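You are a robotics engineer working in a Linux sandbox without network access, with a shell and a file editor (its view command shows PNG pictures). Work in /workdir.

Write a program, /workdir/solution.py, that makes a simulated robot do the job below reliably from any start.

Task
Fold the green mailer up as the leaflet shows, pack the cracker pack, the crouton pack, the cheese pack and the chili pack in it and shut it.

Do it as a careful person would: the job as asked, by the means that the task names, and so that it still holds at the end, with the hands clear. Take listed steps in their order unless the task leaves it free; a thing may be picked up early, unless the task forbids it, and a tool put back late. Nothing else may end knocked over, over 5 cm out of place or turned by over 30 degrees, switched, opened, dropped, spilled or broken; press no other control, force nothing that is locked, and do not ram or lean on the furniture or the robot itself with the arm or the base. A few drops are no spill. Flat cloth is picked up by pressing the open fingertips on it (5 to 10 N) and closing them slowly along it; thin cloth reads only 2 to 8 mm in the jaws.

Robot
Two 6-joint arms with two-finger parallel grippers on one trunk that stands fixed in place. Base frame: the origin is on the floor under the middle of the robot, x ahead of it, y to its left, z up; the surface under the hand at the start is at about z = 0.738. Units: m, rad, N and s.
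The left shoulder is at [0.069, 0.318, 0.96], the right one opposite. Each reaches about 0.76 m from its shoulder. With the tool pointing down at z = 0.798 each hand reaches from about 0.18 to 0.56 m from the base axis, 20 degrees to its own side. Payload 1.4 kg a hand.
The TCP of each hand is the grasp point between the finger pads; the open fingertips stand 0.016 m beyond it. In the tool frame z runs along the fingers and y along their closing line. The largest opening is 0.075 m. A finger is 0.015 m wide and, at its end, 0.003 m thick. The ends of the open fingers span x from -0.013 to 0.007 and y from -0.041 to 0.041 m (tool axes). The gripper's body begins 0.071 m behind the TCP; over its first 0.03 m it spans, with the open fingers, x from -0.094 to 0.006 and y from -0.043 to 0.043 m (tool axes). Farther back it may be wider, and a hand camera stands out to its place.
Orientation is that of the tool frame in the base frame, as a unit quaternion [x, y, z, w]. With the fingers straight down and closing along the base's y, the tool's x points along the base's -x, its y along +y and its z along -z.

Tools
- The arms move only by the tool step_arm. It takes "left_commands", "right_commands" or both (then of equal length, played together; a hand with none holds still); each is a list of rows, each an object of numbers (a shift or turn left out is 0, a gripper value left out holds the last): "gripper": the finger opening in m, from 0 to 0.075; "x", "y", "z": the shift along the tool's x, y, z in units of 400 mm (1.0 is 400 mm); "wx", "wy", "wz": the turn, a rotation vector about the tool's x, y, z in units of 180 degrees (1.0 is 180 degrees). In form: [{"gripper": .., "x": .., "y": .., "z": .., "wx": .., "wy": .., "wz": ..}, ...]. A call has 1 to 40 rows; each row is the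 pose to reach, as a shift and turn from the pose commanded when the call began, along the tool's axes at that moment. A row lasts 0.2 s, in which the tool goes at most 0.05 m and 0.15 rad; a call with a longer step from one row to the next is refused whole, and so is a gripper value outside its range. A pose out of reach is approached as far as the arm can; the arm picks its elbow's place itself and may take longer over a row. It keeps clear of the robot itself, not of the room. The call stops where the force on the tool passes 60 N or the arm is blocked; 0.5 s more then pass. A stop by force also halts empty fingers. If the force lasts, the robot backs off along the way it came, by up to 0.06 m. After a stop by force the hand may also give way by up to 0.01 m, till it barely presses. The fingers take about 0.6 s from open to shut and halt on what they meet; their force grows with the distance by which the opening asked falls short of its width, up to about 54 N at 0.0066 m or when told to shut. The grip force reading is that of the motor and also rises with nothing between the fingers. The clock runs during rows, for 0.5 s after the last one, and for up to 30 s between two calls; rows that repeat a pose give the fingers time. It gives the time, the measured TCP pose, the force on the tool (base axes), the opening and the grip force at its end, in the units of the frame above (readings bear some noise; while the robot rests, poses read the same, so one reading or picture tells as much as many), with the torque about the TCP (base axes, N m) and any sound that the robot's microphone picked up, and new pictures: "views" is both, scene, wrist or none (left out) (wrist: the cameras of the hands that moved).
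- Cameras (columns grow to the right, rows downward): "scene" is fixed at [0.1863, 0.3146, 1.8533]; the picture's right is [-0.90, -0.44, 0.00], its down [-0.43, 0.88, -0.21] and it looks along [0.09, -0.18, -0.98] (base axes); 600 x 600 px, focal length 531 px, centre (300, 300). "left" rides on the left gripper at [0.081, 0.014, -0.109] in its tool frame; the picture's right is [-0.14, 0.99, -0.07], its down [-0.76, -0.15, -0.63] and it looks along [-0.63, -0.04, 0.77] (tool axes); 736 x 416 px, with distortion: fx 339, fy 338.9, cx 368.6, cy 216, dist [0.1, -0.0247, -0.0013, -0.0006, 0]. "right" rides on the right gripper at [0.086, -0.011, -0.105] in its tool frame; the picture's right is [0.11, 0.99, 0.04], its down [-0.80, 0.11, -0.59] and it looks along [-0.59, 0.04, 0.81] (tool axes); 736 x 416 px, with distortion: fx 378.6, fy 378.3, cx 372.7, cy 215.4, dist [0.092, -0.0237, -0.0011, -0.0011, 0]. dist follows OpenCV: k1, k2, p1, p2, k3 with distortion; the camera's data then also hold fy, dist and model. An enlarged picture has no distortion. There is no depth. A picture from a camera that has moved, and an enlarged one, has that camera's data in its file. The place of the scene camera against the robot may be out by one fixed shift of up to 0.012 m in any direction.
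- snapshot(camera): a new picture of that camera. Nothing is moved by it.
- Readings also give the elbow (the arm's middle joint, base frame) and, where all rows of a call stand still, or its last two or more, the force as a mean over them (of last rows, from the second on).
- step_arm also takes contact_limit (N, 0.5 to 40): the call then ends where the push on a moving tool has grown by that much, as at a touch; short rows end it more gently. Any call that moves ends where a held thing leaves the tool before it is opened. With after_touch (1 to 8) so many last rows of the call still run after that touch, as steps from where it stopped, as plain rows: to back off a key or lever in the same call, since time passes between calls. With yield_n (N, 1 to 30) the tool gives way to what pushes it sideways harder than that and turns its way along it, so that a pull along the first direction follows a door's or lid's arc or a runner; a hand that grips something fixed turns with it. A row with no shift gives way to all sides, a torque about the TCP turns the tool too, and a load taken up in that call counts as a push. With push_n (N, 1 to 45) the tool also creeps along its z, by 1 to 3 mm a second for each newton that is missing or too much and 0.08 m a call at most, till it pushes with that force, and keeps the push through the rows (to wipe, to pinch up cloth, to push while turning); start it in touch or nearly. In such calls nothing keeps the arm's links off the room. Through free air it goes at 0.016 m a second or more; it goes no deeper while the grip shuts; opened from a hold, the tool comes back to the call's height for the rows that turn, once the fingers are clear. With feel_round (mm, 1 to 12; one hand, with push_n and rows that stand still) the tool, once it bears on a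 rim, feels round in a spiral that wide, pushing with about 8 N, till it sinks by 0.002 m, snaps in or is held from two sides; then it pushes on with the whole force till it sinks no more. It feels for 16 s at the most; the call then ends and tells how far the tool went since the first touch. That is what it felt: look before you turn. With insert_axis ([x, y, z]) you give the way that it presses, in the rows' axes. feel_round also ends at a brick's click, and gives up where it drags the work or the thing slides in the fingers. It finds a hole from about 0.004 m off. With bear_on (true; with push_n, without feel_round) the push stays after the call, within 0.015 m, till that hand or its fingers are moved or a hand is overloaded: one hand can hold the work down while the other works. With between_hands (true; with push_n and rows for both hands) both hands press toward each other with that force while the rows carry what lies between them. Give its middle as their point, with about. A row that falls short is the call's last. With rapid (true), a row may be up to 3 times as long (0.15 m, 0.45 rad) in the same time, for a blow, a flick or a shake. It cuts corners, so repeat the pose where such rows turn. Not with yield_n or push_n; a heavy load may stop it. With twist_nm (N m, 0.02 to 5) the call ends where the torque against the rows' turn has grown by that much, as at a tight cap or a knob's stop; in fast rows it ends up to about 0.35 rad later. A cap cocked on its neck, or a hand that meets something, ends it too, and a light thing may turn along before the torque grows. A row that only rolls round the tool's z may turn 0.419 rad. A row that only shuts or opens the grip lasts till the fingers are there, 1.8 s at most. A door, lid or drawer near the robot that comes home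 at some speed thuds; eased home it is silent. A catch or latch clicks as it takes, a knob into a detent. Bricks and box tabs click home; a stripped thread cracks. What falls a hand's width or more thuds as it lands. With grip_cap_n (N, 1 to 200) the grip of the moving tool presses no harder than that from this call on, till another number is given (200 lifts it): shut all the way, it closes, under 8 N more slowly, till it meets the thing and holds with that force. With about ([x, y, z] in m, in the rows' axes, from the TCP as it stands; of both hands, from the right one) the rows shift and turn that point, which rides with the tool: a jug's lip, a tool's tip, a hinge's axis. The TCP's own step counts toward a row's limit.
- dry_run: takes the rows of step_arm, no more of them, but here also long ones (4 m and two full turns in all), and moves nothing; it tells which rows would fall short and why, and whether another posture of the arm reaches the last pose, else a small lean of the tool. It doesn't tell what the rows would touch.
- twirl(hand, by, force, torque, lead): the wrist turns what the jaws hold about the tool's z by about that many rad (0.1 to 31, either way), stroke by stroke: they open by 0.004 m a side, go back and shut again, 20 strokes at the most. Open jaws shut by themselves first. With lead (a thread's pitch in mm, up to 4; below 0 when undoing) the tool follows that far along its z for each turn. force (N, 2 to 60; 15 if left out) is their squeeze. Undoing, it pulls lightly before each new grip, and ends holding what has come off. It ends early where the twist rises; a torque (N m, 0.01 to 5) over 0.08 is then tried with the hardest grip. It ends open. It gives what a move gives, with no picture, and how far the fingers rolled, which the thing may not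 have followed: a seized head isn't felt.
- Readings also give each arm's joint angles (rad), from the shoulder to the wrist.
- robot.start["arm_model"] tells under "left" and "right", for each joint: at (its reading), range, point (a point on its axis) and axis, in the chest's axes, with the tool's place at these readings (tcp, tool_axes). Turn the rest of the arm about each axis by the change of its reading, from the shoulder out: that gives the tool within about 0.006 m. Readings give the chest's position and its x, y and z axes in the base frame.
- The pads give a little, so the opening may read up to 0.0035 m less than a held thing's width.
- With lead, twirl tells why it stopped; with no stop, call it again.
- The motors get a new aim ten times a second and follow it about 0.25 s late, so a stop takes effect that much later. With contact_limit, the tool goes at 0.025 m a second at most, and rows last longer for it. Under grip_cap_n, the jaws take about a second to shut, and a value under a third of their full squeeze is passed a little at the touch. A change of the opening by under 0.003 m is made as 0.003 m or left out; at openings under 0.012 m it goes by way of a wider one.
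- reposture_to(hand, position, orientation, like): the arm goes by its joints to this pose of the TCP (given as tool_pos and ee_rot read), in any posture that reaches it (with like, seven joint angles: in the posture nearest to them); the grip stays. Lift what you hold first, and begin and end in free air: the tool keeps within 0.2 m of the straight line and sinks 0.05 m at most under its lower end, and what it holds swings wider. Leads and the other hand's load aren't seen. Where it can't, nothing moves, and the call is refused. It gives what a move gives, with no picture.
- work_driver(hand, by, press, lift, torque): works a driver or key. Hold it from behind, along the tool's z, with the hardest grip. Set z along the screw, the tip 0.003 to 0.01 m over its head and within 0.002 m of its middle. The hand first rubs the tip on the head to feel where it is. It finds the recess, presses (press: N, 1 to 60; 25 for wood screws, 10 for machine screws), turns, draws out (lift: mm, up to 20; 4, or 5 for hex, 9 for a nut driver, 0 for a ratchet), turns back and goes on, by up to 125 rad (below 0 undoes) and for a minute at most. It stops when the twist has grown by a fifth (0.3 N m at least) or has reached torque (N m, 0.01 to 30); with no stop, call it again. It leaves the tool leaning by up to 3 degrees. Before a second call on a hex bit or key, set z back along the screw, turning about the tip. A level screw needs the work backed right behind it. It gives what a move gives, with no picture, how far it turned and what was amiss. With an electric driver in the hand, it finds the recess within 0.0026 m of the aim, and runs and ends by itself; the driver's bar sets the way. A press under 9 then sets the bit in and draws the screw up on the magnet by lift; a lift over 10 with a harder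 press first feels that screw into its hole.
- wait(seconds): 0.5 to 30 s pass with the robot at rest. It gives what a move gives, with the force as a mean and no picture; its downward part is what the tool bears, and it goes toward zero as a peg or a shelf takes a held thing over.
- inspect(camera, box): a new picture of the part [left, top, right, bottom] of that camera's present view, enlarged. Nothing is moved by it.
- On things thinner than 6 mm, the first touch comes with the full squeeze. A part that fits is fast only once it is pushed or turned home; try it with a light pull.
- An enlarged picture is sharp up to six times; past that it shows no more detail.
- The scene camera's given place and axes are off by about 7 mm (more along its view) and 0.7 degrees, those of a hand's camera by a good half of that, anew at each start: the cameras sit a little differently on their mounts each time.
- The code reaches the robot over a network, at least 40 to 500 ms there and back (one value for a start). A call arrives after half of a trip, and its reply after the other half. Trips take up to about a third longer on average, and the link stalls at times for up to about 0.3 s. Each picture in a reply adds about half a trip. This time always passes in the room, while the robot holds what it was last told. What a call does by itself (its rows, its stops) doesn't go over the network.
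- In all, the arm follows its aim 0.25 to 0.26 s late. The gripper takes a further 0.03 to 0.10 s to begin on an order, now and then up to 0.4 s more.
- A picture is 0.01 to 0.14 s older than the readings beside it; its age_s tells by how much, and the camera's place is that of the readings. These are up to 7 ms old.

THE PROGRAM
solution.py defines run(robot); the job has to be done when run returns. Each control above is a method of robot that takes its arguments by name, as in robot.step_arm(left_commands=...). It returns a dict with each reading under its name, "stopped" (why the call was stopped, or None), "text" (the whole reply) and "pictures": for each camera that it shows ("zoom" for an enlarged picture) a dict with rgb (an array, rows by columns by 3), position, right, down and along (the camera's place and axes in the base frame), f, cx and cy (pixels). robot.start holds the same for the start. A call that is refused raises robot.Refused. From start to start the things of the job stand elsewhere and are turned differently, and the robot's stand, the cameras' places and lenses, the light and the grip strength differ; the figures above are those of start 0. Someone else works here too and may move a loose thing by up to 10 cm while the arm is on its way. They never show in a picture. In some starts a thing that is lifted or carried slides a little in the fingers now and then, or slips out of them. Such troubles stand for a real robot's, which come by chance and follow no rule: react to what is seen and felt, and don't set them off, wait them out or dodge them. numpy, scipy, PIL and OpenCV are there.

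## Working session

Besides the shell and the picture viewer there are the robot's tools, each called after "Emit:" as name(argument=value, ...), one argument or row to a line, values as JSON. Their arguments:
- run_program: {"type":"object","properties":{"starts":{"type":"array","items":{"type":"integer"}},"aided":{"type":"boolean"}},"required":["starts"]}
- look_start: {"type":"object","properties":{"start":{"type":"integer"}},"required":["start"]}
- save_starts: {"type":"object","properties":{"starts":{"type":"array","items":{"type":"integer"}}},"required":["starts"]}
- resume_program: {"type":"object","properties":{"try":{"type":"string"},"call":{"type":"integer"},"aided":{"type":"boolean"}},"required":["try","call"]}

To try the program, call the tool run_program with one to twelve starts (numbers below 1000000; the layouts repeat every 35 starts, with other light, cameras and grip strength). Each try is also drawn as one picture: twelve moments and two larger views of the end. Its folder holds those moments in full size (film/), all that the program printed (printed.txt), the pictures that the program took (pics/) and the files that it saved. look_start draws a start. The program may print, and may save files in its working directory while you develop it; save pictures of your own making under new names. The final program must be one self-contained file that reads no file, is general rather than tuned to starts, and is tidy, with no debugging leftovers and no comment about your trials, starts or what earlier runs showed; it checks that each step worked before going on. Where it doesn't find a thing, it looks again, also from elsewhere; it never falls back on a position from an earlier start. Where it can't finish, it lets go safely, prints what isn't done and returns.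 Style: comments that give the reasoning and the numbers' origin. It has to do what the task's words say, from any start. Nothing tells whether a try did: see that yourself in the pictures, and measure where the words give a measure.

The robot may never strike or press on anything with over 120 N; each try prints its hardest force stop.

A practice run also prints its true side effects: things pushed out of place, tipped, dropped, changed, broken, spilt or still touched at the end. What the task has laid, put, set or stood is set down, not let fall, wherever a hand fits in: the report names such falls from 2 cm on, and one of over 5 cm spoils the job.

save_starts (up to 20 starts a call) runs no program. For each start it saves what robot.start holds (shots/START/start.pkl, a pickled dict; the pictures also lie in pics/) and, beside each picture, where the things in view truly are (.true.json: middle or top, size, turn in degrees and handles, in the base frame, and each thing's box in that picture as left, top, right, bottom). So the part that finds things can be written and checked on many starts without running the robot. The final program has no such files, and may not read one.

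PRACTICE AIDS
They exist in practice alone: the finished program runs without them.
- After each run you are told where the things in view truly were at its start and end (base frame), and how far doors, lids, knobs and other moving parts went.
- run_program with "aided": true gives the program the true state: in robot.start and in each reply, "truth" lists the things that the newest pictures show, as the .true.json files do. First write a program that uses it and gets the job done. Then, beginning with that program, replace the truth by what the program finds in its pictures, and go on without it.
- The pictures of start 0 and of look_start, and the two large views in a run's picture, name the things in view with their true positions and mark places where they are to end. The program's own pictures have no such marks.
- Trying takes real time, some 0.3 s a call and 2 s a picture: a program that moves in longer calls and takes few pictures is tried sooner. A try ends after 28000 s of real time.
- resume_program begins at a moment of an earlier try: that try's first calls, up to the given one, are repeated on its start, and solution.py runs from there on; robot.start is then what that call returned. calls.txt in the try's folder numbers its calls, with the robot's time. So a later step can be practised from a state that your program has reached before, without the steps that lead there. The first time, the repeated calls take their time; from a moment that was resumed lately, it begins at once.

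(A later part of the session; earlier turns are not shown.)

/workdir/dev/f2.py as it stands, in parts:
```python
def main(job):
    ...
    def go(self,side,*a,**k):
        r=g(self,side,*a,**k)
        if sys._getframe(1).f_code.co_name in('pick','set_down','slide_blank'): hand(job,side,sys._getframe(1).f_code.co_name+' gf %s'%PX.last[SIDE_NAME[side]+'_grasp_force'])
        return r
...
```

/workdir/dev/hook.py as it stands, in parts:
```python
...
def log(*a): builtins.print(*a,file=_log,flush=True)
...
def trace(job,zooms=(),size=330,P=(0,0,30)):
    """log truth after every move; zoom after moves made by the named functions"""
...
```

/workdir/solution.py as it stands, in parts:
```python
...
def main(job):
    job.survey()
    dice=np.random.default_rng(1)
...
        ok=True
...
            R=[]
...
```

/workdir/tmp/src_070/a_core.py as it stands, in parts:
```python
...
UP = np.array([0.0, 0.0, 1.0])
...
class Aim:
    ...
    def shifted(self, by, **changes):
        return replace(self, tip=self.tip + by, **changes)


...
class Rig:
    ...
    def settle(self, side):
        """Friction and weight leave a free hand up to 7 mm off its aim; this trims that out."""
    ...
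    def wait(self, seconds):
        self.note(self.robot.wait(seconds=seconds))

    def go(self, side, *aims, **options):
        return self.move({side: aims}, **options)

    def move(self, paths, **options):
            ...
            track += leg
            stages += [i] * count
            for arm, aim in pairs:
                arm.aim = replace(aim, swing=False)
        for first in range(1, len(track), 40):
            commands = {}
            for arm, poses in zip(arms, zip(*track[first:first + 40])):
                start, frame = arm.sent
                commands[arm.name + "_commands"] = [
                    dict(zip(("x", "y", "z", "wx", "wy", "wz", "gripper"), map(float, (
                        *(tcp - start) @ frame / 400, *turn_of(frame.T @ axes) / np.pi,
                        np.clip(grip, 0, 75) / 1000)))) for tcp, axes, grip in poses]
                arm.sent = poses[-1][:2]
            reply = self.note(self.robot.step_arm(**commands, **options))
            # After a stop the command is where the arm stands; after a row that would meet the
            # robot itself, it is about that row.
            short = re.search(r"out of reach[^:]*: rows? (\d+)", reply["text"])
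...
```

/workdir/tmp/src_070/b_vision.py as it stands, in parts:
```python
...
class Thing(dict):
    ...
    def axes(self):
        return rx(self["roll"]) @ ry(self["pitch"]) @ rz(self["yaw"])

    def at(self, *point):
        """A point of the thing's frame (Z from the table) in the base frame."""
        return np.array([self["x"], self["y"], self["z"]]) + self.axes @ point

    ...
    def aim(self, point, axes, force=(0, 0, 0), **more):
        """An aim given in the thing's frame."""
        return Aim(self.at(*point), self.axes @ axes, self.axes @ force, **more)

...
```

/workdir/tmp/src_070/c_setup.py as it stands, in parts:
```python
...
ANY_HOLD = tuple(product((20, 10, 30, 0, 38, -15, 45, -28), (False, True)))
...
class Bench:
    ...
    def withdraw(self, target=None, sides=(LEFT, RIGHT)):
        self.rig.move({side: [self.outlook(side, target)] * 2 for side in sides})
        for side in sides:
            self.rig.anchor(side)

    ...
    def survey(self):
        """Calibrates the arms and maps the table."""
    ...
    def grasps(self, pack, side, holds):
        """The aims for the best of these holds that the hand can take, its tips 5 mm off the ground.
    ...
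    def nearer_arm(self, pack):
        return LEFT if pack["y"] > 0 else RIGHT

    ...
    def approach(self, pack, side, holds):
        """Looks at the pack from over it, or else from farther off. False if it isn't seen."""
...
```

```bash
cd /workdir && cat runs/078_start9/log.txt
```

```text
4 0 46:45.0/0.2 45:44.1/0.1 44:42.9/0.0 43:43.1/0.2 42:42.2/0.0 41:41.2/0.0 40:39.5/2.3 > 39.5/2.1 t163
4 0 46:44.8/0.1 45:44.8/0.0 44:44.3/0.1 43:43.3/0.2 42:42.4/0.0 41:40.5/0.8 40:38.6/5.5 > 38.6/5.3 t178
4 0 46:44.8/0.0 45:44.8/0.2 44:43.9/0.1 43:42.0/0.0 42:42.0/0.0 41:41.0/0.1 40:39.9/0.0 39:39.0/0.1 38:38.0/0.1 37:37.0/0.1 36:35.9/0.1 35:35.3/0.6 34:33.4/12.9 > 32.9/12.3 t202
4 0 46:45.0/0.0 45:44.1/0.1 44:44.1/0.1 43:42.0/0.1 42:42.0/0.1 41:41.0/0.0 40:40.1/0.0 39:39.0/0.0 38:38.2/0.0 37:36.1/0.0 36:35.2/0.8 35:34.6/2.0 34:34.4/3.5 > 34.4/3.7 t226
4 0 46:45.0/0.1 45:45.0/0.0 44:44.1/0.1 43:43.1/0.1 42:42.2/0.0 41:41.0/0.1 40:40.1/0.0 39:39.1/0.0 38:38.2/0.1 37:37.2/0.2 36:35.3/0.7 35:34.8/0.0 34:34.0/0.1 33:33.1/0.1 32:31.9/0.1 31:31.4/0.1
4 1 46:44.8/0.1 45:44.8/0.0 44:42.9/0.1 43:42.9/0.1 42:42.0/0.1 41:41.0/0.0 40:40.1/0.0 39:39.1/0.0 38:38.2/0.1 37:37.2/0.1 36:36.3/0.1 35:35.2/0.1 34:34.2/0.1 33:33.3/0.0 32:32.3/0.2 31:31.4/0.1
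4 1 46:45.0/0.1 45:44.1/0.1 44:42.9/0.1 43:42.9/0.1 42:42.0/0.1 41:40.1/0.0 40:40.1/0.1 39:39.0/0.0 38:38.0/0.0 37:37.0/0.1 36:35.9/0.1 35:35.0/0.1 34:34.0/0.0 33:33.1/0.1 32:31.2/0.1 31:31.2/0.0
4 1 46:45.0/0.1 45:45.2/0.0 44:44.3/0.1 43:43.5/0.1 42:41.4/0.0 41:40.5/0.1 40:39.5/0.1 39:39.5/0.0 38:38.6/0.1 37:36.5/0.1 36:36.5/0.1 35:34.6/0.1 34:32.5/0.2 33:31.5/0.1 32:31.5/0.1 31:30.6/0.0
4 1 46:45.0/0.0 45:44.1/0.0 44:44.3/0.0 43:43.3/0.0 42:42.4/0.2 41:41.4/0.1 40:39.7/0.1 39:38.8/0.0 38:37.8/0.1 37:35.7/0.0 36:35.9/0.1 35:35.0/0.1 34:34.0/0.1 33:31.9/0.0 32:31.9/0.1 31:31.0/0.0
4 1 46:45.0/0.0 45:45.0/0.0 44:44.1/0.0 43:42.2/0.0 42:42.2/0.1 41:41.0/0.1 40:40.5/0.1 39:39.7/0.1 38:37.6/0.1 37:36.7/0.0 36:35.7/0.0 35:34.8/0.0 34:33.6/0.0 33:32.7/0.1 32:31.7/0.0 31:31.0/0.0
200 0 46:46.0/0.1 45:44.6/0.1 44:43.5/0.0 43:42.6/0.2 42:41.6/0.0 41:40.7/0.0 40:39.5/0.0 39:38.6/0.1 38:37.6/0.1 37:36.7/0.2 36:35.5/0.1 35:34.6/0.0 34:33.6/0.2 33:32.7/0.1 32:31.5/0.0 31:31.0/0.0
200 0 46:46.5/0.0 45:44.6/0.0 44:43.9/0.0 43:42.6/0.0 42:41.6/0.1 41:40.7/0.0 40:39.9/0.0 39:39.5/0.0 38:37.6/0.0 37:36.7/0.2 36:35.7/0.1 35:35.0/0.0 34:34.4/0.1 33:32.9/0.0 32:31.5/0.1 31:30.6/0.0
200 0 46:46.0/0.0 45:45.0/0.0 44:43.5/0.1 43:42.8/0.1 42:41.6/0.0 41:40.7/0.1 40:40.1/0.1 39:39.0/0.0 38:37.6/0.1 37:36.7/0.0 36:35.7/0.1 35:35.3/0.1 34:34.4/0.0 33:33.4/0.1 32:31.7/0.1 31:30.8/0.1
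200 0 46:46.2/0.1 45:45.2/0.1 44:43.5/0.1 43:42.9/0.1 42:42.0/0.1 41:41.0/0.1 40:40.3/0.1 39:39.3/0.0 38:38.4/0.0 37:37.4/0.0 36:35.7/0.0 35:35.3/0.2 34:34.4/0.0 33:33.4/0.2 32:31.9/0.2 31:31.2/0.0
200 0 46:46.2/0.0 45:44.6/0.0 44:43.7/0.1 43:42.8/0.1 42:41.6/0.1 41:41.0/0.1 40:40.1/0.1 39:39.0/0.0 38:38.4/0.1 37:37.2/0.0 36:36.3/0.1 35:35.3/0.0 34:34.0/0.1 33:32.7/0.0 32:32.3/0.0 31:31.0/0.1
```

```bash
cd /workdir && cat dev/build.py | head -40; cat > dev/e79.py <<'E'
def main(job):
    job.survey()
    dice=np.random.default_rng(1)
    for pack in job.packs:
        side=job.nearer_arm(pack);arm=job.arms[side];s=arm.name
        for _ in range(2): job.approach(pack,side,ANY_HOLD)
        G=job.grasps(pack,side,[(20,pack['length']<67)]) or job.grasps(pack,side,ANY_HOLD)
        if not G: job.withdraw();continue
        g=max(G,key=lambda aim: np.trace(aim.axes.T @ arm.aim.axes))
        job.rig.go(side,g.shifted(30*UP,swing=True),g.shifted(24*UP));job.rig.settle(side);job.rig.go(side,replace(g,pace=10),g)
        n,t=min(((n,t) for n,t in PX.T.items() if n.endswith('pack')),key=lambda p:np.linalg.norm(np.array(p[1]['centre'])*1000-pack.at(0,0,8)))
        end=abs(g.axes[:,1]@pack.axes[:,0])>.7;span=1000*t['size'][0 if end else 1]
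        log(n,s,'end' if end else 'side','true',span,'est %.1f'%pack['length' if end else 'width'])
        ok=True
        for cap,N in((2,24),(3,12),(4,12),(6,8),(7.9,8)):
            R=[]
            for _ in range(N):
                PX.step_arm(**{s+'_commands':[dict(gripper=dice.uniform(72,75)/1000)]*2})
                r=PX.step_arm(**{s+'_commands':[dict(gripper=0)]},grip_cap_n=cap);f0=r[s+'_grasp_force'];r=PX.wait(seconds=1.5)
                w=1000*r[s+'_width'];R.append((r[s+'_grasp_force'],span-w,f0))
                if w<span-5.5: ok=False;break
            F=sorted(R[:len(R)-(not ok)])
            log('  cap',cap,len(R),*['%.1f@%.1f'%x[:2] for x in F[:1]+F[len(F)//2:][:1]+F[-2:]],'' if ok else 'CRUSH %.1f'%f0)
            if not ok: break
        job.rig.go(side,g,g,g,g.shifted(60*UP));job.withdraw()
E
python3 dev/build.py e79
```

```text
import sys,glob,base64,zlib,pickle,os
# build.py final | build.py exp [runprefix[,runprefix] checkpoint]
src=''.join(open(f).read() for f in sorted(glob.glob('src/*.py')))
if sys.argv[1]!='final':
    st=[]
    if len(sys.argv)>2:
        for f in [f for r in sys.argv[2].split(',') for c in sys.argv[3].split(',') for f in sorted(glob.glob('runs/%s/ck_%s.pkl'%(r if 'start' in r else r+'*',c)))]:
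            b=open(f,'rb').read();st.append((f.split('ck_')[1][:-4],base64.b64encode(zlib.compress(b)).decode()));print(f.split('/')[1],st[-1][0],pickle.loads(b)[0],end='; ')
    src+='STATE=%r\nCK=None\n%s\n'%(st,os.environ.get('X',''))+open('dev/hook.py').read()+open('dev/%s.py'%sys.argv[1]).read()
open('solution.py','w').write(src.rstrip()+'\n');compile(src,'solution.py','exec')
```

Emit:
run_program(
  starts=[7,9,11,16],
  aided=true,
)

```text
start 7: the program ran to its end; ended at 1038 s after 545 calls; force stops 0; side effects: tb crackers broken; picture: runs/079_start7/film.png
truly, at the start (base frame, m): green mailer middle [0.343, 0.227, 0.733], turned -67.0 degrees; cracker pack middle [0.202, 0.55, 0.741], turned 14.0 degrees; green mailer inside top [0.347, 0.229, 0.735], turned -67.0 degrees; crouton pack middle [0.59, -0.014, 0.741], turned -62.0 degrees; cheese pack middle [0.442, 0.56, 0.741], turned -60.0 degrees; chili pack middle [0.425, -0.139, 0.739], turned 126.0 degrees; green mailer right front ear middle [0.307, 0.072, 0.733], turned to -0.0 degrees (shut 90.0, open 0.0); green mailer right wall top middle [0.41, 0.071, 0.733], turned to 0.0 degrees (shut 90.0, open 0.0); green mailer right inner wall middle [0.423, 0.039, 0.733], turned to 0.0 degrees (shut 90.0, open 0.0); green mailer right outer wall middle [0.396, 0.103, 0.733], turned to 0.0 degrees (shut 90.0, open 0.0); green mailer front wall middle [0.256, 0.19, 0.733], turned to 0.0 degrees (shut 90.0, open 0.0); wooden taster spoon middle [0.124, 0.867, 0.782], turned -100.0 degrees; dome lid middle [0.213, 0.849, 0.74], turned 64.0 degrees; green mailer left inner wall middle [0.263, 0.415, 0.733], turned to 0.0 degrees (shut 90.0, open 0.0); green mailer right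 back ear middle [0.48, 0.146, 0.733], turned to 0.0 degrees (shut 90.0, open 0.0); green mailer left wall top middle [0.277, 0.384, 0.733], turned to 0.0 degrees (shut 90.0, open 0.0)
truly, at the end (base frame, m): green mailer middle [0.343, 0.227, 0.733], turned -67.0 degrees; cracker pack middle [0.189, 0.552, 0.741], turned 14.0 degrees; green mailer inside top [0.347, 0.229, 0.735], turned -67.0 degrees; crouton pack middle [0.59, -0.014, 0.741], turned -62.0 degrees; cheese pack middle [0.444, 0.557, 0.741], turned -59.0 degrees; chili pack middle [0.433, -0.138, 0.739], turned 125.0 degrees; green mailer front wall middle [0.256, 0.19, 0.733], turned to 0.0 degrees (shut 90.0, open 0.0); green mailer left front ear middle [0.206, 0.309, 0.733], turned to -0.0 degrees (shut 90.0, open 0.0); green mailer left outer wall middle [0.29, 0.352, 0.733], turned to 0.0 degrees (shut 90.0, open 0.0); green mailer left wall top middle [0.277, 0.384, 0.733], turned to 0.0 degrees (shut 90.0, open 0.0); green mailer back wall middle [0.431, 0.265, 0.733], turned to -0.0 degrees (shut 90.0, open 0.0); green mailer left inner wall middle [0.263, 0.415, 0.733], turned to 0.0 degrees (shut 90.0, open 0.0); green mailer left back ear middle [0.38, 0.383, 0.733], turned to 0.0 degrees (shut 90.0, open 0.0); green mailer right front ear middle [0.307, 0.072, 0.733], turned to -0.0 degrees (shut 90.0, open 0.0); green mailer right outer wall middle [0.396, 0.103, 0.733], turned to 0.0 degrees (shut 90.0, open 0.0); green mailer right wall top middle [0.41, 0.071, 0.733], turned to 0.0 degrees (shut 90.0, open 0.0)
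truly, parts that move: green mailer right front ear turns from 90 (shut) to 0 (open) degrees: -0 at the start, -0 to -0 on the way, -0 at the end; green mailer right wall top turns from 90 (shut) to 0 (open) degrees: 0 at the start, 0 to 0 on the way, 0 at the end; green mailer right inner wall turns from 90 (shut) to 0 (open) degrees: 0 at the start, 0 to 0 on the way, 0 at the end; green mailer right outer wall turns from 90 (shut) to 0 (open) degrees: 0 at the start, 0 to 0 on the way, 0 at the end; green mailer front wall turns from 90 (shut) to 0 (open) degrees: 0 at the start, 0 to 0 on the way, 0 at the end; green mailer left inner wall turns from 90 (shut) to 0 (open) degrees: 0 at the start, 0 to 0 on the way, 0 at the end; green mailer right back ear turns from 90 (shut) to 0 (open) degrees: 0 at the start, 0 to 0 on the way, 0 at the end; green mailer left wall top turns from 90 (shut) to 0 (open) degrees: 0 at the start, 0 to 0 on the way, 0 at the end

start 9: the program ran to its end; ended at 889 s after 368 calls; force stops 0; side effects: tb croutons broken; tb chili broken; picture: runs/079_start9/film.png
truly, at the start (base frame, m): green mailer middle [0.392, 0.146, 0.733], turned -101.0 degrees; cracker pack middle [0.268, 0.344, 0.741], turned 18.0 degrees; green mailer inside top [0.396, 0.145, 0.735], turned -101.0 degrees; crouton pack middle [0.406, -0.169, 0.741], turned 173.0 degrees; cheese pack middle [0.579, 0.403, 0.74], turned -174.0 degrees; chili pack middle [0.298, -0.19, 0.74], turned 80.0 degrees; green mailer right front ear middle [0.275, 0.037, 0.733], turned to -0.0 degrees (shut 90.0, open 0.0); green mailer right inner wall middle [0.354, -0.055, 0.733], turned to 0.0 degrees (shut 90.0, open 0.0); green mailer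 right wall top middle [0.36, -0.021, 0.733], turned to 0.0 degrees (shut 90.0, open 0.0); green mailer right outer wall middle [0.367, 0.013, 0.733], turned to 0.0 degrees (shut 90.0, open 0.0); green mailer left front ear middle [0.324, 0.29, 0.733], turned to -0.0 degrees (shut 90.0, open 0.0); green mailer front wall middle [0.299, 0.164, 0.733], turned to 0.0 degrees (shut 90.0, open 0.0); green mailer left outer wall middle [0.418, 0.278, 0.733], turned to 0.0 degrees (shut 90.0, open 0.0); green mailer left wall top middle [0.425, 0.312, 0.733], turned to 0.0 degrees (shut 90.0, open 0.0); green mailer right back ear middle [0.46, 0.001, 0.733], turned to 0.0 degrees (shut 90.0, open 0.0); green mailer left inner wall middle [0.431, 0.346, 0.733], turned to 0.0 degrees (shut 90.0, open 0.0)
truly, at the end (base frame, m): green mailer middle [0.392, 0.146, 0.733], turned -101.0 degrees; cracker pack middle [0.247, 0.348, 0.741], turned 18.0 degrees; green mailer inside top [0.396, 0.145, 0.735], turned -101.0 degrees; crouton pack middle [0.407, -0.169, 0.741], turned 173.0 degrees; cheese pack middle [0.57, 0.4, 0.76], turned -167.0 degrees; chili pack middle [0.299, -0.189, 0.74], turned 80.0 degrees; green mailer front wall middle [0.299, 0.164, 0.733], turned to 0.0 degrees (shut 90.0, open 0.0); green mailer left front ear middle [0.324, 0.29, 0.733], turned to -0.0 degrees (shut 90.0, open 0.0); green mailer left outer wall middle [0.418, 0.278, 0.733], turned to 0.0 degrees (shut 90.0, open 0.0); green mailer left wall top middle [0.425, 0.312, 0.733], turned to 0.0 degrees (shut 90.0, open 0.0); green mailer right front ear middle [0.275, 0.037, 0.733], turned to -0.0 degrees (shut 90.0, open 0.0); green mailer left inner wall middle [0.431, 0.346, 0.733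], turned to 0.0 degrees (shut 90.0, open 0.0); green mailer right outer wall middle [0.367, 0.013, 0.733], turned to 0.0 degrees (shut 90.0, open 0.0); green mailer back wall middle [0.486, 0.127, 0.733], turned to -0.0 degrees (shut 90.0, open 0.0); green mailer right inner wall middle [0.354, -0.055, 0.733], turned to 0.0 degrees (shut 90.0, open 0.0); green mailer left back ear middle [0.509, 0.254, 0.733], turned to 0.0 degrees (shut 90.0, open 0.0)
truly, parts that move: green mailer right front ear turns from 90 (shut) to 0 (open) degrees: -0 at the start, -0 to -0 on the way, -0 at the end; green mailer right inner wall turns from 90 (shut) to 0 (open) degrees: 0 at the start, 0 to 0 on the way, 0 at the end; green mailer right wall top turns from 90 (shut) to 0 (open) degrees: 0 at the start, 0 to 0 on the way, 0 at the end; green mailer right outer wall turns from 90 (shut) to 0 (open) degrees: 0 at the start, 0 to 0 on the way, 0 at the end; green mailer left front ear turns from 90 (shut) to 0 (open) degrees: -0 at the start, -0 to -0 on the way, -0 at the end; green mailer front wall turns from 90 (shut) to 0 (open) degrees: 0 at the start, 0 to 0 on the way, 0 at the end; green mailer left outer wall turns from 90 (shut) to 0 (open) degrees: 0 at the start, 0 to 0 on the way, 0 at the end; green mailer left wall top turns from 90 (shut) to 0 (open) degrees: 0 at the start, 0 to 0 on the way, 0 at the end

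start 11: the program ran to its end; ended at 822 s after 477 calls; force stops 0; side effects: tb crackers broken; tb croutons broken; tb chili broken; picture: runs/079_start11/film.png
truly, at the start (base frame, m): green mailer middle [0.366, 0.016, 0.745], turned -122.0 degrees; cracker pack middle [0.679, 0.123, 0.752], turned 146.0 degrees; green mailer inside top [0.369, 0.014, 0.747], turned -122.0 degrees; crouton pack middle [0.444, -0.319, 0.752], turned -148.0 degrees; cheese pack middle [0.315, -0.267, 0.753], turned 27.0 degrees; chili pack middle [0.549, 0.426, 0.752], turned 119.0 degrees; green mailer right outer wall middle [0.295, -0.099, 0.745], turned to 0.0 degrees (shut 90.0, open 0.0); green mailer left front ear middle [0.353, 0.175, 0.745], turned to -0.0 degrees (shut 90.0, open 0.0); green mailer right wall top middle [0.277, -0.129, 0.745], turned to 0.0 degrees (shut 90.0, open 0.0); green mailer right back ear middle [0.379, -0.143, 0.745], turned to 0.0 degrees (shut 90.0, open 0.0); green mailer right inner wall middle [0.259, -0.158, 0.745], turned to 0.0 degrees (shut 90.0, open 0.0); green mailer left outer wall middle [0.437, 0.131, 0.745], turned to 0.0 degrees (shut 90.0, open 0.0); green mailer left wall top middle [0.455, 0.161, 0.745], turned to 0.0 degrees (shut 90.0, open 0.0); green mailer right front ear middle [0.218, -0.044, 0.745], turned to -0.0 degrees (shut 90.0, open 0.0); green mailer left inner wall middle [0.473, 0.19, 0.745], turned to 0.0 degrees (shut 90.0, open 0.0); green mailer front wall middle [0.285, 0.066, 0.745], turned to 0.0 degrees (shut 90.0, open 0.0)
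truly, at the end (base frame, m): green mailer middle [0.366, 0.016, 0.745], turned -122.0 degrees; cracker pack middle [0.686, 0.122, 0.752], turned 147.0 degrees; green mailer inside top [0.369, 0.014, 0.747], turned -122.0 degrees; crouton pack middle [0.445, -0.318, 0.752], turned -148.0 degrees; cheese pack middle [0.318, -0.266, 0.753], turned 27.0 degrees; chili pack middle [0.55, 0.425, 0.752], turned 120.0 degrees; green mailer right inner wall middle [0.259, -0.158, 0.745], turned to 0.0 degrees (shut 90.0, open 0.0); green mailer right wall top middle [0.277, -0.129, 0.745], turned to 0.0 degrees (shut 90.0, open 0.0); green mailer left front ear middle [0.353, 0.175, 0.745], turned to -0.0 degrees (shut 90.0, open 0.0); green mailer right outer wall middle [0.295, -0.099, 0.745], turned to 0.0 degrees (shut 90.0, open 0.0); green mailer front wall middle [0.285, 0.066, 0.745], turned to 0.0 degrees (shut 90.0, open 0.0); green mailer right back ear middle [0.379, -0.143, 0.745], turned to 0.0 degrees (shut 90.0, open 0.0); green mailer right front ear middle [0.218, -0.044, 0.745], turned to -0.0 degrees (shut 90.0, open 0.0); green mailer left outer wall middle [0.437, 0.131, 0.745], turned to 0.0 degrees (shut 90.0, open 0.0); green mailer left wall top middle [0.455, 0.161, 0.745], turned to 0.0 degrees (shut 90.0, open 0.0); green mailer left inner wall middle [0.473, 0.19, 0.745], turned to 0.0 degrees (shut 90.0, open 0.0)
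truly, parts that move: green mailer right outer wall turns from 90 (shut) to 0 (open) degrees: 0 at the start, 0 to 0 on the way, 0 at the end; green mailer left front ear turns from 90 (shut) to 0 (open) degrees: -0 at the start, -0 to -0 on the way, -0 at the end; green mailer right wall top turns from 90 (shut) to 0 (open) degrees: 0 at the start, 0 to 0 on the way, 0 at the end; green mailer right back ear turns from 90 (shut) to 0 (open) degrees: 0 at the start, 0 to 0 on the way, 0 at the end; green mailer right inner wall turns from 90 (shut) to 0 (open) degrees: 0 at the start, 0 to 0 on the way, 0 at the end; green mailer left outer wall turns from 90 (shut) to 0 (open) degrees: 0 at the start, 0 to 0 on the way, 0 at the end; green mailer left wall top turns from 90 (shut) to 0 (open) degrees: 0 at the start, 0 to 0 on the way, 0 at the end; green mailer right front ear turns from 90 (shut) to 0 (open) degrees: -0 at the start, -0 to -0 on the way, -0 at the end

start 16: the program ran to its end; ended at 704 s after 336 calls; force stops 0; side effects: tb crackers broken; tb cheese broken; tb chili broken; picture: runs/079_start16/film.png
truly, at the start (base frame, m): green mailer middle [0.312, 0.136, 0.74], turned -101.0 degrees; cracker pack middle [0.366, -0.297, 0.747], turned -48.0 degrees; green mailer inside top [0.316, 0.136, 0.741], turned -101.0 degrees; crouton pack middle [0.381, 0.626, 0.747], turned 43.0 degrees; cheese pack middle [0.371, -0.161, 0.747], turned -171.0 degrees; chili pack middle [0.429, 0.488, 0.746], turned 34.0 degrees; green mailer right outer wall middle [0.286, 0.004, 0.74], turned to 0.0 degrees (shut 90.0, open 0.0); green mailer right wall top middle [0.279, -0.03, 0.74], turned to 0.0 degrees (shut 90.0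, open 0.0); green mailer right inner wall middle [0.272, -0.064, 0.74], turned to 0.0 degrees (shut 90.0, open 0.0); green mailer left inner wall middle [0.351, 0.337, 0.74], turned to 0.0 degrees (shut 90.0, open 0.0); green mailer right front ear middle [0.195, 0.028, 0.74], turned to -0.0 degrees (shut 90.0, open 0.0); green mailer right back ear middle [0.379, -0.008, 0.74], turned to 0.0 degrees (shut 90.0, open 0.0); green mailer left wall top middle [0.345, 0.303, 0.74], turned to 0.0 degrees (shut 90.0, open 0.0); green mailer left outer wall middle [0.338, 0.269, 0.74], turned to 0.0 degrees (shut 90.0, open 0.0); green mailer left front ear middle [0.244, 0.281, 0.74], turned to -0.0 degrees (shut 90.0, open 0.0); green mailer front wall middle [0.218, 0.155, 0.74], turned to 0.0 degrees (shut 90.0, open 0.0)
truly, at the end (base frame, m): green mailer middle [0.312, 0.136, 0.74], turned -101.0 degrees; cracker pack middle [0.368, -0.297, 0.747], turned -47.0 degrees; green mailer inside top [0.316, 0.136, 0.741], turned -101.0 degrees; crouton pack middle [0.426, 0.561, 0.747], turned 43.0 degrees; cheese pack middle [0.372, -0.16, 0.747], turned -170.0 degrees; chili pack middle [0.431, 0.49, 0.746], turned 34.0 degrees; green mailer front wall middle [0.218, 0.155, 0.74], turned to 0.0 degrees (shut 90.0, open 0.0); green mailer left front ear middle [0.244, 0.281, 0.74], turned to -0.0 degrees (shut 90.0, open 0.0); green mailer left outer wall middle [0.338, 0.269, 0.74], turned to 0.0 degrees (shut 90.0, open 0.0); green mailer left wall top middle [0.345, 0.303, 0.74], turned to 0.0 degrees (shut 90.0, open 0.0); green mailer right inner wall middle [0.272, -0.064, 0.74], turned to 0.0 degrees (shut 90.0, open 0.0); green mailer left inner wall middle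 [0.351, 0.337, 0.74], turned to 0.0 degrees (shut 90.0, open 0.0); green mailer right wall top middle [0.279, -0.03, 0.74], turned to 0.0 degrees (shut 90.0, open 0.0); green mailer back wall middle [0.406, 0.118, 0.74], turned to -0.0 degrees (shut 90.0, open 0.0); green mailer right front ear middle [0.195, 0.028, 0.74], turned to -0.0 degrees (shut 90.0, open 0.0); green mailer left back ear middle [0.429, 0.245, 0.74], turned to 0.0 degrees (shut 90.0, open 0.0)
truly, parts that move: green mailer right outer wall turns from 90 (shut) to 0 (open) degrees: 0 at the start, 0 to 0 on the way, 0 at the end; green mailer right wall top turns from 90 (shut) to 0 (open) degrees: 0 at the start, 0 to 0 on the way, 0 at the end; green mailer right inner wall turns from 90 (shut) to 0 (open) degrees: 0 at the start, 0 to 0 on the way, 0 at the end; green mailer left inner wall turns from 90 (shut) to 0 (open) degrees: 0 at the start, 0 to 0 on the way, 0 at the end; green mailer right front ear turns from 90 (shut) to 0 (open) degrees: -0 at the start, -0 to -0 on the way, -0 at the end; green mailer right back ear turns from 90 (shut) to 0 (open) degrees: 0 at the start, 0 to 0 on the way, 0 at the end; green mailer left wall top turns from 90 (shut) to 0 (open) degrees: 0 at the start, 0 to 0 on the way, 0 at the end; green mailer left outer wall turns from 90 (shut) to 0 (open) degrees: 0 at the start, 0 to 0 on the way, 0 at the end
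```

```bash
cd /workdir && for s in 7 9 11 16; do echo "== $s"; cat runs/079_start$s/log.txt | grep -v '^   >' | tr '\n' ';' | sed 's/;\([a-z]\)/\n\1/g; s/  cap/ c/g'; echo; done
```

```text
== 7
cracker pack left side true 46.0 est 47.9; c 2 22 1.3@4.1 4.0@5.0 6.4@5.4 6.5@5.4 CRUSH 4.5
cheese pack left end true 63.0 est 62.0; c 2 24 1.0@0.6 5.4@0.9 6.7@0.9 6.9@0.9 ; c 3 12 1.6@0.6 5.5@0.9 6.9@0.9 7.0@0.9 ; c 4 12 4.9@0.9 6.6@0.9 6.8@0.9 7.4@0.9 ; c 6 8 5.9@0.9 6.9@0.9 9.3@1.2 9.8@1.2 ; c 7.9 8 6.6@0.9 9.5@1.2 10.6@1.2 10.9@1.2 
chili pack right end true 56.0 est 56.6; c 2 24 1.4@0.3 3.6@1.0 5.9@1.9 6.2@1.9 ; c 3 12 2.5@-0.6 4.9@0.3 6.4@1.0 7.2@2.2 ; c 4 12 2.7@-0.3 4.5@0.6 5.7@1.0 6.0@1.3 ; c 6 8 4.6@1.6 5.4@2.2 7.9@2.6 9.3@2.2 ; c 7.9 8 4.8@1.9 5.7@2.2 8.0@2.9 8.2@2.9 
real 981 cpu 14;
== 9
cheese pack left end true 56.0 est 53.2; c 2 1 CRUSH 4.1
cracker pack left side true 46.0 est 44.0; c 2 24 1.1@-14.2 6.2@-13.5 6.6@-13.7 6.9@-13.7 ; c 3 12 3.2@-13.5 6.9@-13.3 7.2@-13.3 7.4@-13.1 ; c 4 12 2.9@-13.3 6.3@-13.1 7.4@-12.9 8.2@-13.1 ; c 6 8 4.7@-12.7 6.9@-12.7 7.3@-12.7 9.3@-12.7 ; c 7.9 8 4.7@-12.7 6.7@-12.5 6.9@-12.7 9.3@-12.5 
crouton pack right side true 46.0 est 48.2; c 2 19 1.2@0.6 3.2@4.4 6.0@5.3 6.0@5.3 CRUSH 17.3
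chili pack right side true 41.0 est 42.4; c 2 5 0.9@1.1 2.2@1.7 2.2@1.7 4.7@2.4 CRUSH 10.0
real 853 cpu 14;
== 11
chili pack left end true 59.0 est 60.3; c 2 5 1.1@1.4 2.6@1.9 2.6@1.9 2.8@2.4 CRUSH 18.3
cracker pack left side true 48.0 est 50.2; c 2 17 1.0@0.2 3.6@1.0 6.7@1.7 6.8@1.7 CRUSH 14.4
cheese pack right end true 64.0 est 64.8; c 2 24 1.9@0.6 5.5@1.1 6.6@1.1 6.8@1.1 ; c 3 12 2.2@0.9 6.8@1.1 7.3@1.1 7.4@1.1 ; c 4 12 2.4@0.9 6.7@1.1 7.6@1.1 8.0@1.4 ; c 6 8 5.1@1.1 7.1@1.1 10.2@1.4 10.5@1.4 ; c 7.9 8 6.0@1.1 7.2@1.1 7.5@1.1 9.4@1.4 
crouton pack right side true 48.0 est 49.0; c 2 24 1.2@0.7 2.9@1.2 4.4@1.9 5.0@1.9 ; c 3 12 2.0@1.0 4.0@1.7 5.9@2.2 6.7@2.4 ; c 4 3 2.8@1.4 6.5@5.3 2.8@1.4 6.5@5.3 CRUSH 11.9
real 782 cpu 13;
== 16
crouton pack left side true 45.0 est 47.4; c 2 1 CRUSH 44.5
chili pack left end true 55.0 est 55.0; c 2 1 CRUSH 0.0
cheese pack right end true 62.0 est 60.3; c 2 24 1.4@0.1 5.3@3.7 5.8@0.8 6.8@0.8 ; c 3 12 2.3@4.0 6.0@4.8 6.5@4.8 6.5@5.1 ; c 4 12 2.1@5.1 6.6@5.1 7.1@5.5 7.3@5.5 ; c 6 3 6.3@5.5 6.9@5.5 6.3@5.5 6.9@5.5 CRUSH 7.4
cracker pack right side true 45.0 est 46.0; c 2 24 1.1@2.2 3.8@1.8 5.8@2.9 6.6@4.7 ; c 3 1 CRUSH 9.0
real 647 cpu 13;
```

```bash
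cd /workdir && cat > dev/e80.py <<'E'
def main(job):
    job.survey()
    dice=np.random.default_rng(1)
    from collections import Counter
    for pack in job.packs:
        side=job.nearer_arm(pack);arm=job.arms[side];s=arm.name
        for _ in range(3): job.approach(pack,side,ANY_HOLD)
        G=job.grasps(pack,side,[(20,pack['length']<67)]) or job.grasps(pack,side,ANY_HOLD)
        if not G: job.withdraw();continue
        g=max(G,key=lambda aim: np.trace(aim.axes.T @ arm.aim.axes))
        job.rig.go(side,g.shifted(30*UP,swing=True),g.shifted(24*UP));job.rig.settle(side);job.rig.go(side,replace(g,pace=10),g)
        n,t=min(((n,t) for n,t in PX.T.items() if n.endswith('pack')),key=lambda p:np.linalg.norm(np.array(p[1]['centre'])*1000-pack.at(0,0,8)))
        end=abs(g.axes[:,1]@pack.axes[:,0])>.7;span=1000*t['size'][0 if end else 1]
        log(n,s,'end' if end else 'side','true',span,'est %.1f'%pack['length' if end else 'width'])
        def J(w):
            r=PX.step_arm(**{s+'_commands':[dict(gripper=min(w,75)/1000)]*3},grip_cap_n=2);return 1000*r[s+'_width'],r[s+'_grasp_force']
        EO,EC,R=Counter(),Counter(),[]
        for trial in range(14):
            free=span+dice.uniform(2,3)
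            for _ in range(30):
                ask=round(free)-1+(9 if free<66 else 6);W,_=J(ask);EO[round(2*(W-ask))/2]+=1
                L=W-3*((W-free+1.4)//3)
                w,F=J(L+.5)
                if F<.5: EC[round(2*(w-L))/2]+=1
                free=min(free,L)
                if F>1.5 or w<span-7: break
            R.append('%.1f@%.1f'%(F,span-w))
            if w<span-5.5: break
        log('  ',*R);log('  open',sorted(EO.items()),'close',sorted(EC.items()))
        job.rig.go(side,g,g,g,g.shifted(60*UP));job.withdraw()
E
python3 dev/build.py e80
```

```text
(no output)
```

Emit:
run_program(
  starts=[9,11],
  aided=true,
)

```text
start 9: the program ran to its end; ended at 801 s after 554 calls; force stops 0; side effects: none; picture: runs/080_start9/film.png
truly, at the start (base frame, m): green mailer middle [0.392, 0.146, 0.733], turned -101.0 degrees; cracker pack middle [0.268, 0.344, 0.741], turned 18.0 degrees; green mailer inside top [0.396, 0.145, 0.735], turned -101.0 degrees; crouton pack middle [0.406, -0.169, 0.741], turned 173.0 degrees; cheese pack middle [0.579, 0.403, 0.74], turned -174.0 degrees; chili pack middle [0.298, -0.19, 0.74], turned 80.0 degrees; green mailer right front ear middle [0.275, 0.037, 0.733], turned to -0.0 degrees (shut 90.0, open 0.0); green mailer right inner wall middle [0.354, -0.055, 0.733], turned to 0.0 degrees (shut 90.0, open 0.0); green mailer right wall top middle [0.36, -0.021, 0.733], turned to 0.0 degrees (shut 90.0, open 0.0); green mailer right outer wall middle [0.367, 0.013, 0.733], turned to 0.0 degrees (shut 90.0, open 0.0); green mailer left front ear middle [0.324, 0.29, 0.733], turned to -0.0 degrees (shut 90.0, open 0.0); green mailer front wall middle [0.299, 0.164, 0.733],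 turned to 0.0 degrees (shut 90.0, open 0.0); green mailer left outer wall middle [0.418, 0.278, 0.733], turned to 0.0 degrees (shut 90.0, open 0.0); green mailer left wall top middle [0.425, 0.312, 0.733], turned to 0.0 degrees (shut 90.0, open 0.0); green mailer right back ear middle [0.46, 0.001, 0.733], turned to 0.0 degrees (shut 90.0, open 0.0); green mailer left inner wall middle [0.431, 0.346, 0.733], turned to 0.0 degrees (shut 90.0, open 0.0)
truly, at the end (base frame, m): green mailer middle [0.392, 0.146, 0.733], turned -101.0 degrees; cracker pack middle [0.262, 0.337, 0.741], turned 20.0 degrees; green mailer inside top [0.396, 0.145, 0.735], turned -101.0 degrees; crouton pack middle [0.406, -0.169, 0.741], turned 173.0 degrees; cheese pack middle [0.583, 0.4, 0.76], turned 16.0 degrees; chili pack middle [0.285, -0.283, 0.74], turned 79.0 degrees; green mailer front wall middle [0.299, 0.164, 0.733], turned to 0.0 degrees (shut 90.0, open 0.0); green mailer left front ear middle [0.324, 0.29, 0.733], turned to -0.0 degrees (shut 90.0, open 0.0); green mailer left outer wall middle [0.418, 0.278, 0.733], turned to 0.0 degrees (shut 90.0, open 0.0); green mailer left wall top middle [0.425, 0.312, 0.733], turned to 0.0 degrees (shut 90.0, open 0.0); green mailer right front ear middle [0.275, 0.037, 0.733], turned to -0.0 degrees (shut 90.0, open 0.0); green mailer left inner wall middle [0.431, 0.346, 0.733], turned to 0.0 degrees (shut 90.0, open 0.0); green mailer right inner wall middle [0.354, -0.055, 0.733], turned to 0.0 degrees (shut 90.0, open 0.0); green mailer right outer wall middle [0.367, 0.013, 0.733], turned to 0.0 degrees (shut 90.0, open 0.0); green mailer back wall middle [0.486, 0.127, 0.733], turned to -0.0 degrees (shut 90.0, open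 0.0); green mailer left back ear middle [0.509, 0.254, 0.733], turned to 0.0 degrees (shut 90.0, open 0.0)
truly, parts that move: green mailer right front ear turns from 90 (shut) to 0 (open) degrees: -0 at the start, -0 to -0 on the way, -0 at the end; green mailer right inner wall turns from 90 (shut) to 0 (open) degrees: 0 at the start, 0 to 0 on the way, 0 at the end; green mailer right wall top turns from 90 (shut) to 0 (open) degrees: 0 at the start, 0 to 0 on the way, 0 at the end; green mailer right outer wall turns from 90 (shut) to 0 (open) degrees: 0 at the start, 0 to 0 on the way, 0 at the end; green mailer left front ear turns from 90 (shut) to 0 (open) degrees: -0 at the start, -0 to -0 on the way, -0 at the end; green mailer front wall turns from 90 (shut) to 0 (open) degrees: 0 at the start, 0 to 0 on the way, 0 at the end; green mailer left outer wall turns from 90 (shut) to 0 (open) degrees: 0 at the start, 0 to 0 on the way, 0 at the end; green mailer left wall top turns from 90 (shut) to 0 (open) degrees: 0 at the start, 0 to 0 on the way, 0 at the end

start 11: the program ran to its end; ended at 1087 s after 782 calls; force stops 0; side effects: none; picture: runs/080_start11/film.png
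truly, at the start (base frame, m): green mailer middle [0.366, 0.016, 0.745], turned -122.0 degrees; cracker pack middle [0.679, 0.123, 0.752], turned 146.0 degrees; green mailer inside top [0.369, 0.014, 0.747], turned -122.0 degrees; crouton pack middle [0.444, -0.319, 0.752], turned -148.0 degrees; cheese pack middle [0.315, -0.267, 0.753], turned 27.0 degrees; chili pack middle [0.549, 0.426, 0.752], turned 119.0 degrees; green mailer right outer wall middle [0.295, -0.099, 0.745], turned to 0.0 degrees (shut 90.0, open 0.0); green mailer left front ear middle [0.353, 0.175, 0.745], turned to -0.0 degrees (shut 90.0, open 0.0); green mailer right wall top middle [0.277, -0.129, 0.745], turned to 0.0 degrees (shut 90.0, open 0.0); green mailer right back ear middle [0.379, -0.143, 0.745], turned to 0.0 degrees (shut 90.0, open 0.0); green mailer right inner wall middle [0.259, -0.158, 0.745], turned to 0.0 degrees (shut 90.0, open 0.0); green mailer left outer wall middle [0.437, 0.131, 0.745], turned to 0.0 degrees (shut 90.0, open 0.0); green mailer left wall top middle [0.455, 0.161, 0.745], turned to 0.0 degrees (shut 90.0, open 0.0); green mailer right front ear middle [0.218, -0.044, 0.745], turned to -0.0 degrees (shut 90.0, open 0.0); green mailer left inner wall middle [0.473, 0.19, 0.745], turned to 0.0 degrees (shut 90.0, open 0.0); green mailer front wall middle [0.285, 0.066, 0.745], turned to 0.0 degrees (shut 90.0, open 0.0)
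truly, at the end (base frame, m): green mailer middle [0.366, 0.016, 0.745], turned -122.0 degrees; cracker pack middle [0.681, 0.122, 0.752], turned 146.0 degrees; green mailer inside top [0.369, 0.014, 0.747], turned -122.0 degrees; crouton pack middle [0.443, -0.317, 0.752], turned -148.0 degrees; cheese pack middle [0.317, -0.266, 0.753], turned 26.0 degrees; chili pack middle [0.551, 0.425, 0.752], turned 119.0 degrees; green mailer right inner wall middle [0.259, -0.158, 0.745], turned to 0.0 degrees (shut 90.0, open 0.0); green mailer right wall top middle [0.277, -0.129, 0.745], turned to 0.0 degrees (shut 90.0, open 0.0); green mailer right outer wall middle [0.295, -0.099, 0.745], turned to 0.0 degrees (shut 90.0, open 0.0); green mailer left front ear middle [0.353, 0.175, 0.745], turned to -0.0 degrees (shut 90.0, open 0.0); green mailer front wall middle [0.285, 0.066, 0.745], turned to 0.0 degrees (shut 90.0, open 0.0); green mailer right front ear middle [0.218, -0.044, 0.745], turned to -0.0 degrees (shut 90.0, open 0.0); green mailer right back ear middle [0.379, -0.143, 0.745], turned to 0.0 degrees (shut 90.0, open 0.0); green mailer left outer wall middle [0.437, 0.131, 0.745], turned to 0.0 degrees (shut 90.0, open 0.0); green mailer left wall top middle [0.455, 0.161, 0.745], turned to 0.0 degrees (shut 90.0, open 0.0); green mailer left inner wall middle [0.473, 0.19, 0.745], turned to 0.0 degrees (shut 90.0, open 0.0)
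truly, parts that move: green mailer right outer wall turns from 90 (shut) to 0 (open) degrees: 0 at the start, 0 to 0 on the way, 0 at the end; green mailer left front ear turns from 90 (shut) to 0 (open) degrees: -0 at the start, -0 to -0 on the way, -0 at the end; green mailer right wall top turns from 90 (shut) to 0 (open) degrees: 0 at the start, 0 to 0 on the way, 0 at the end; green mailer right back ear turns from 90 (shut) to 0 (open) degrees: 0 at the start, 0 to 0 on the way, 0 at the end; green mailer right inner wall turns from 90 (shut) to 0 (open) degrees: 0 at the start, 0 to 0 on the way, 0 at the end; green mailer left outer wall turns from 90 (shut) to 0 (open) degrees: 0 at the start, 0 to 0 on the way, 0 at the end; green mailer left wall top turns from 90 (shut) to 0 (open) degrees: 0 at the start, 0 to 0 on the way, 0 at the end; green mailer right front ear turns from 90 (shut) to 0 (open) degrees: -0 at the start, -0 to -0 on the way, -0 at the end
```

```bash
cd /workdir && for s in 9 11; do echo "== $s"; cat runs/080_start$s/log.txt | grep -v '^   >' ; done
```

```text
== 9
cheese pack left end true 56.0 est 53.1
   0.1@8.1
  open [(-1.0, 1), (-0.5, 3), (0.0, 7), (0.5, 1)] close [(-0.5, 2), (0.0, 10)]
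cracker pack left side true 46.0 est 48.0
   1.7@0.2 1.6@0.2 2.4@0.2 1.8@0.4 2.1@0.6 3.8@1.0 3.8@1.0 1.6@0.2 3.2@0.8 3.5@0.8 2.7@0.6 2.4@0.6 2.3@0.4 2.7@0.6
  open [(-0.5, 29), (0.0, 26), (0.5, 12)] close [(-1.0, 1), (0.0, 44), (0.5, 2)]
crouton pack right side true 46.0 est 47.9
   3.0@1.2 4.3@1.9 2.5@1.2 1.6@0.6 1.6@-0.2 1.6@0.6 1.8@0.8 1.9@1.0 3.8@1.5 0.2@-2.1 1.7@0.4 1.8@0.6 2.3@1.2 1.6@0.6
  open [(-0.5, 55), (0.0, 52), (0.5, 22), (1.0, 1)] close [(-1.0, 28), (0.0, 74), (0.5, 2)]
chili pack right side true 41.0 est 42.3
   0.0@7.7
  open [(-1.0, 1), (0.0, 11)] close [(-1.0, 4), (0.0, 8)]
real 626 cpu 15
== 11
chili pack left end true 59.0 est 60.3
   4.5@2.6 1.7@0.2 2.5@1.6 3.0@1.4 2.2@1.4 1.7@1.4 2.6@1.9 2.0@1.4 2.1@1.4 1.9@1.4 1.9@1.4 1.6@1.2 2.5@1.4 2.0@1.4
  open [(-1.0, 1), (-0.5, 25), (0.0, 31), (0.5, 17)] close [(-1.0, 7), (-0.5, 1), (0.0, 36), (0.5, 1)]
cracker pack left side true 48.0 est 50.5
   2.6@-0.2 4.0@1.0 1.6@-0.2 1.6@0.5 0.1@-3.8 1.7@0.5 1.8@0.0 2.9@0.5 2.7@0.0 2.7@-0.2 3.2@0.5 2.8@-0.2 2.5@0.2 2.9@0.5
  open [(-1.0, 1), (-0.5, 33), (0.0, 43), (0.5, 16)] close [(-1.0, 18), (0.0, 57), (0.5, 2)]
cheese pack right end true 64.0 est 64.3
   7.7@1.4 6.6@1.1 2.8@0.9 3.3@0.9 3.7@0.9 1.7@0.6 3.2@0.9 3.5@0.9 4.3@0.9 2.2@0.6 2.7@0.9 3.2@0.9 3.6@0.9 1.6@0.6
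  open [(-2.0, 1), (-0.5, 7), (0.0, 35), (0.5, 19)] close [(-1.0, 5), (0.0, 33)]
crouton pack right side true 48.0 est 48.7
   1.7@0.5 3.1@1.4 2.6@1.4 3.2@1.7 2.6@1.2 2.5@1.2 2.1@1.2 1.9@0.7 2.9@1.4 2.5@1.2 1.9@1.2 1.9@0.7 3.3@1.7 2.2@1.2
  open [(-2.0, 1), (-0.5, 55), (0.0, 35), (0.5, 18)] close [(-1.0, 13), (-0.5, 1), (0.0, 56), (0.5, 5)]
real 887 cpu 14
```

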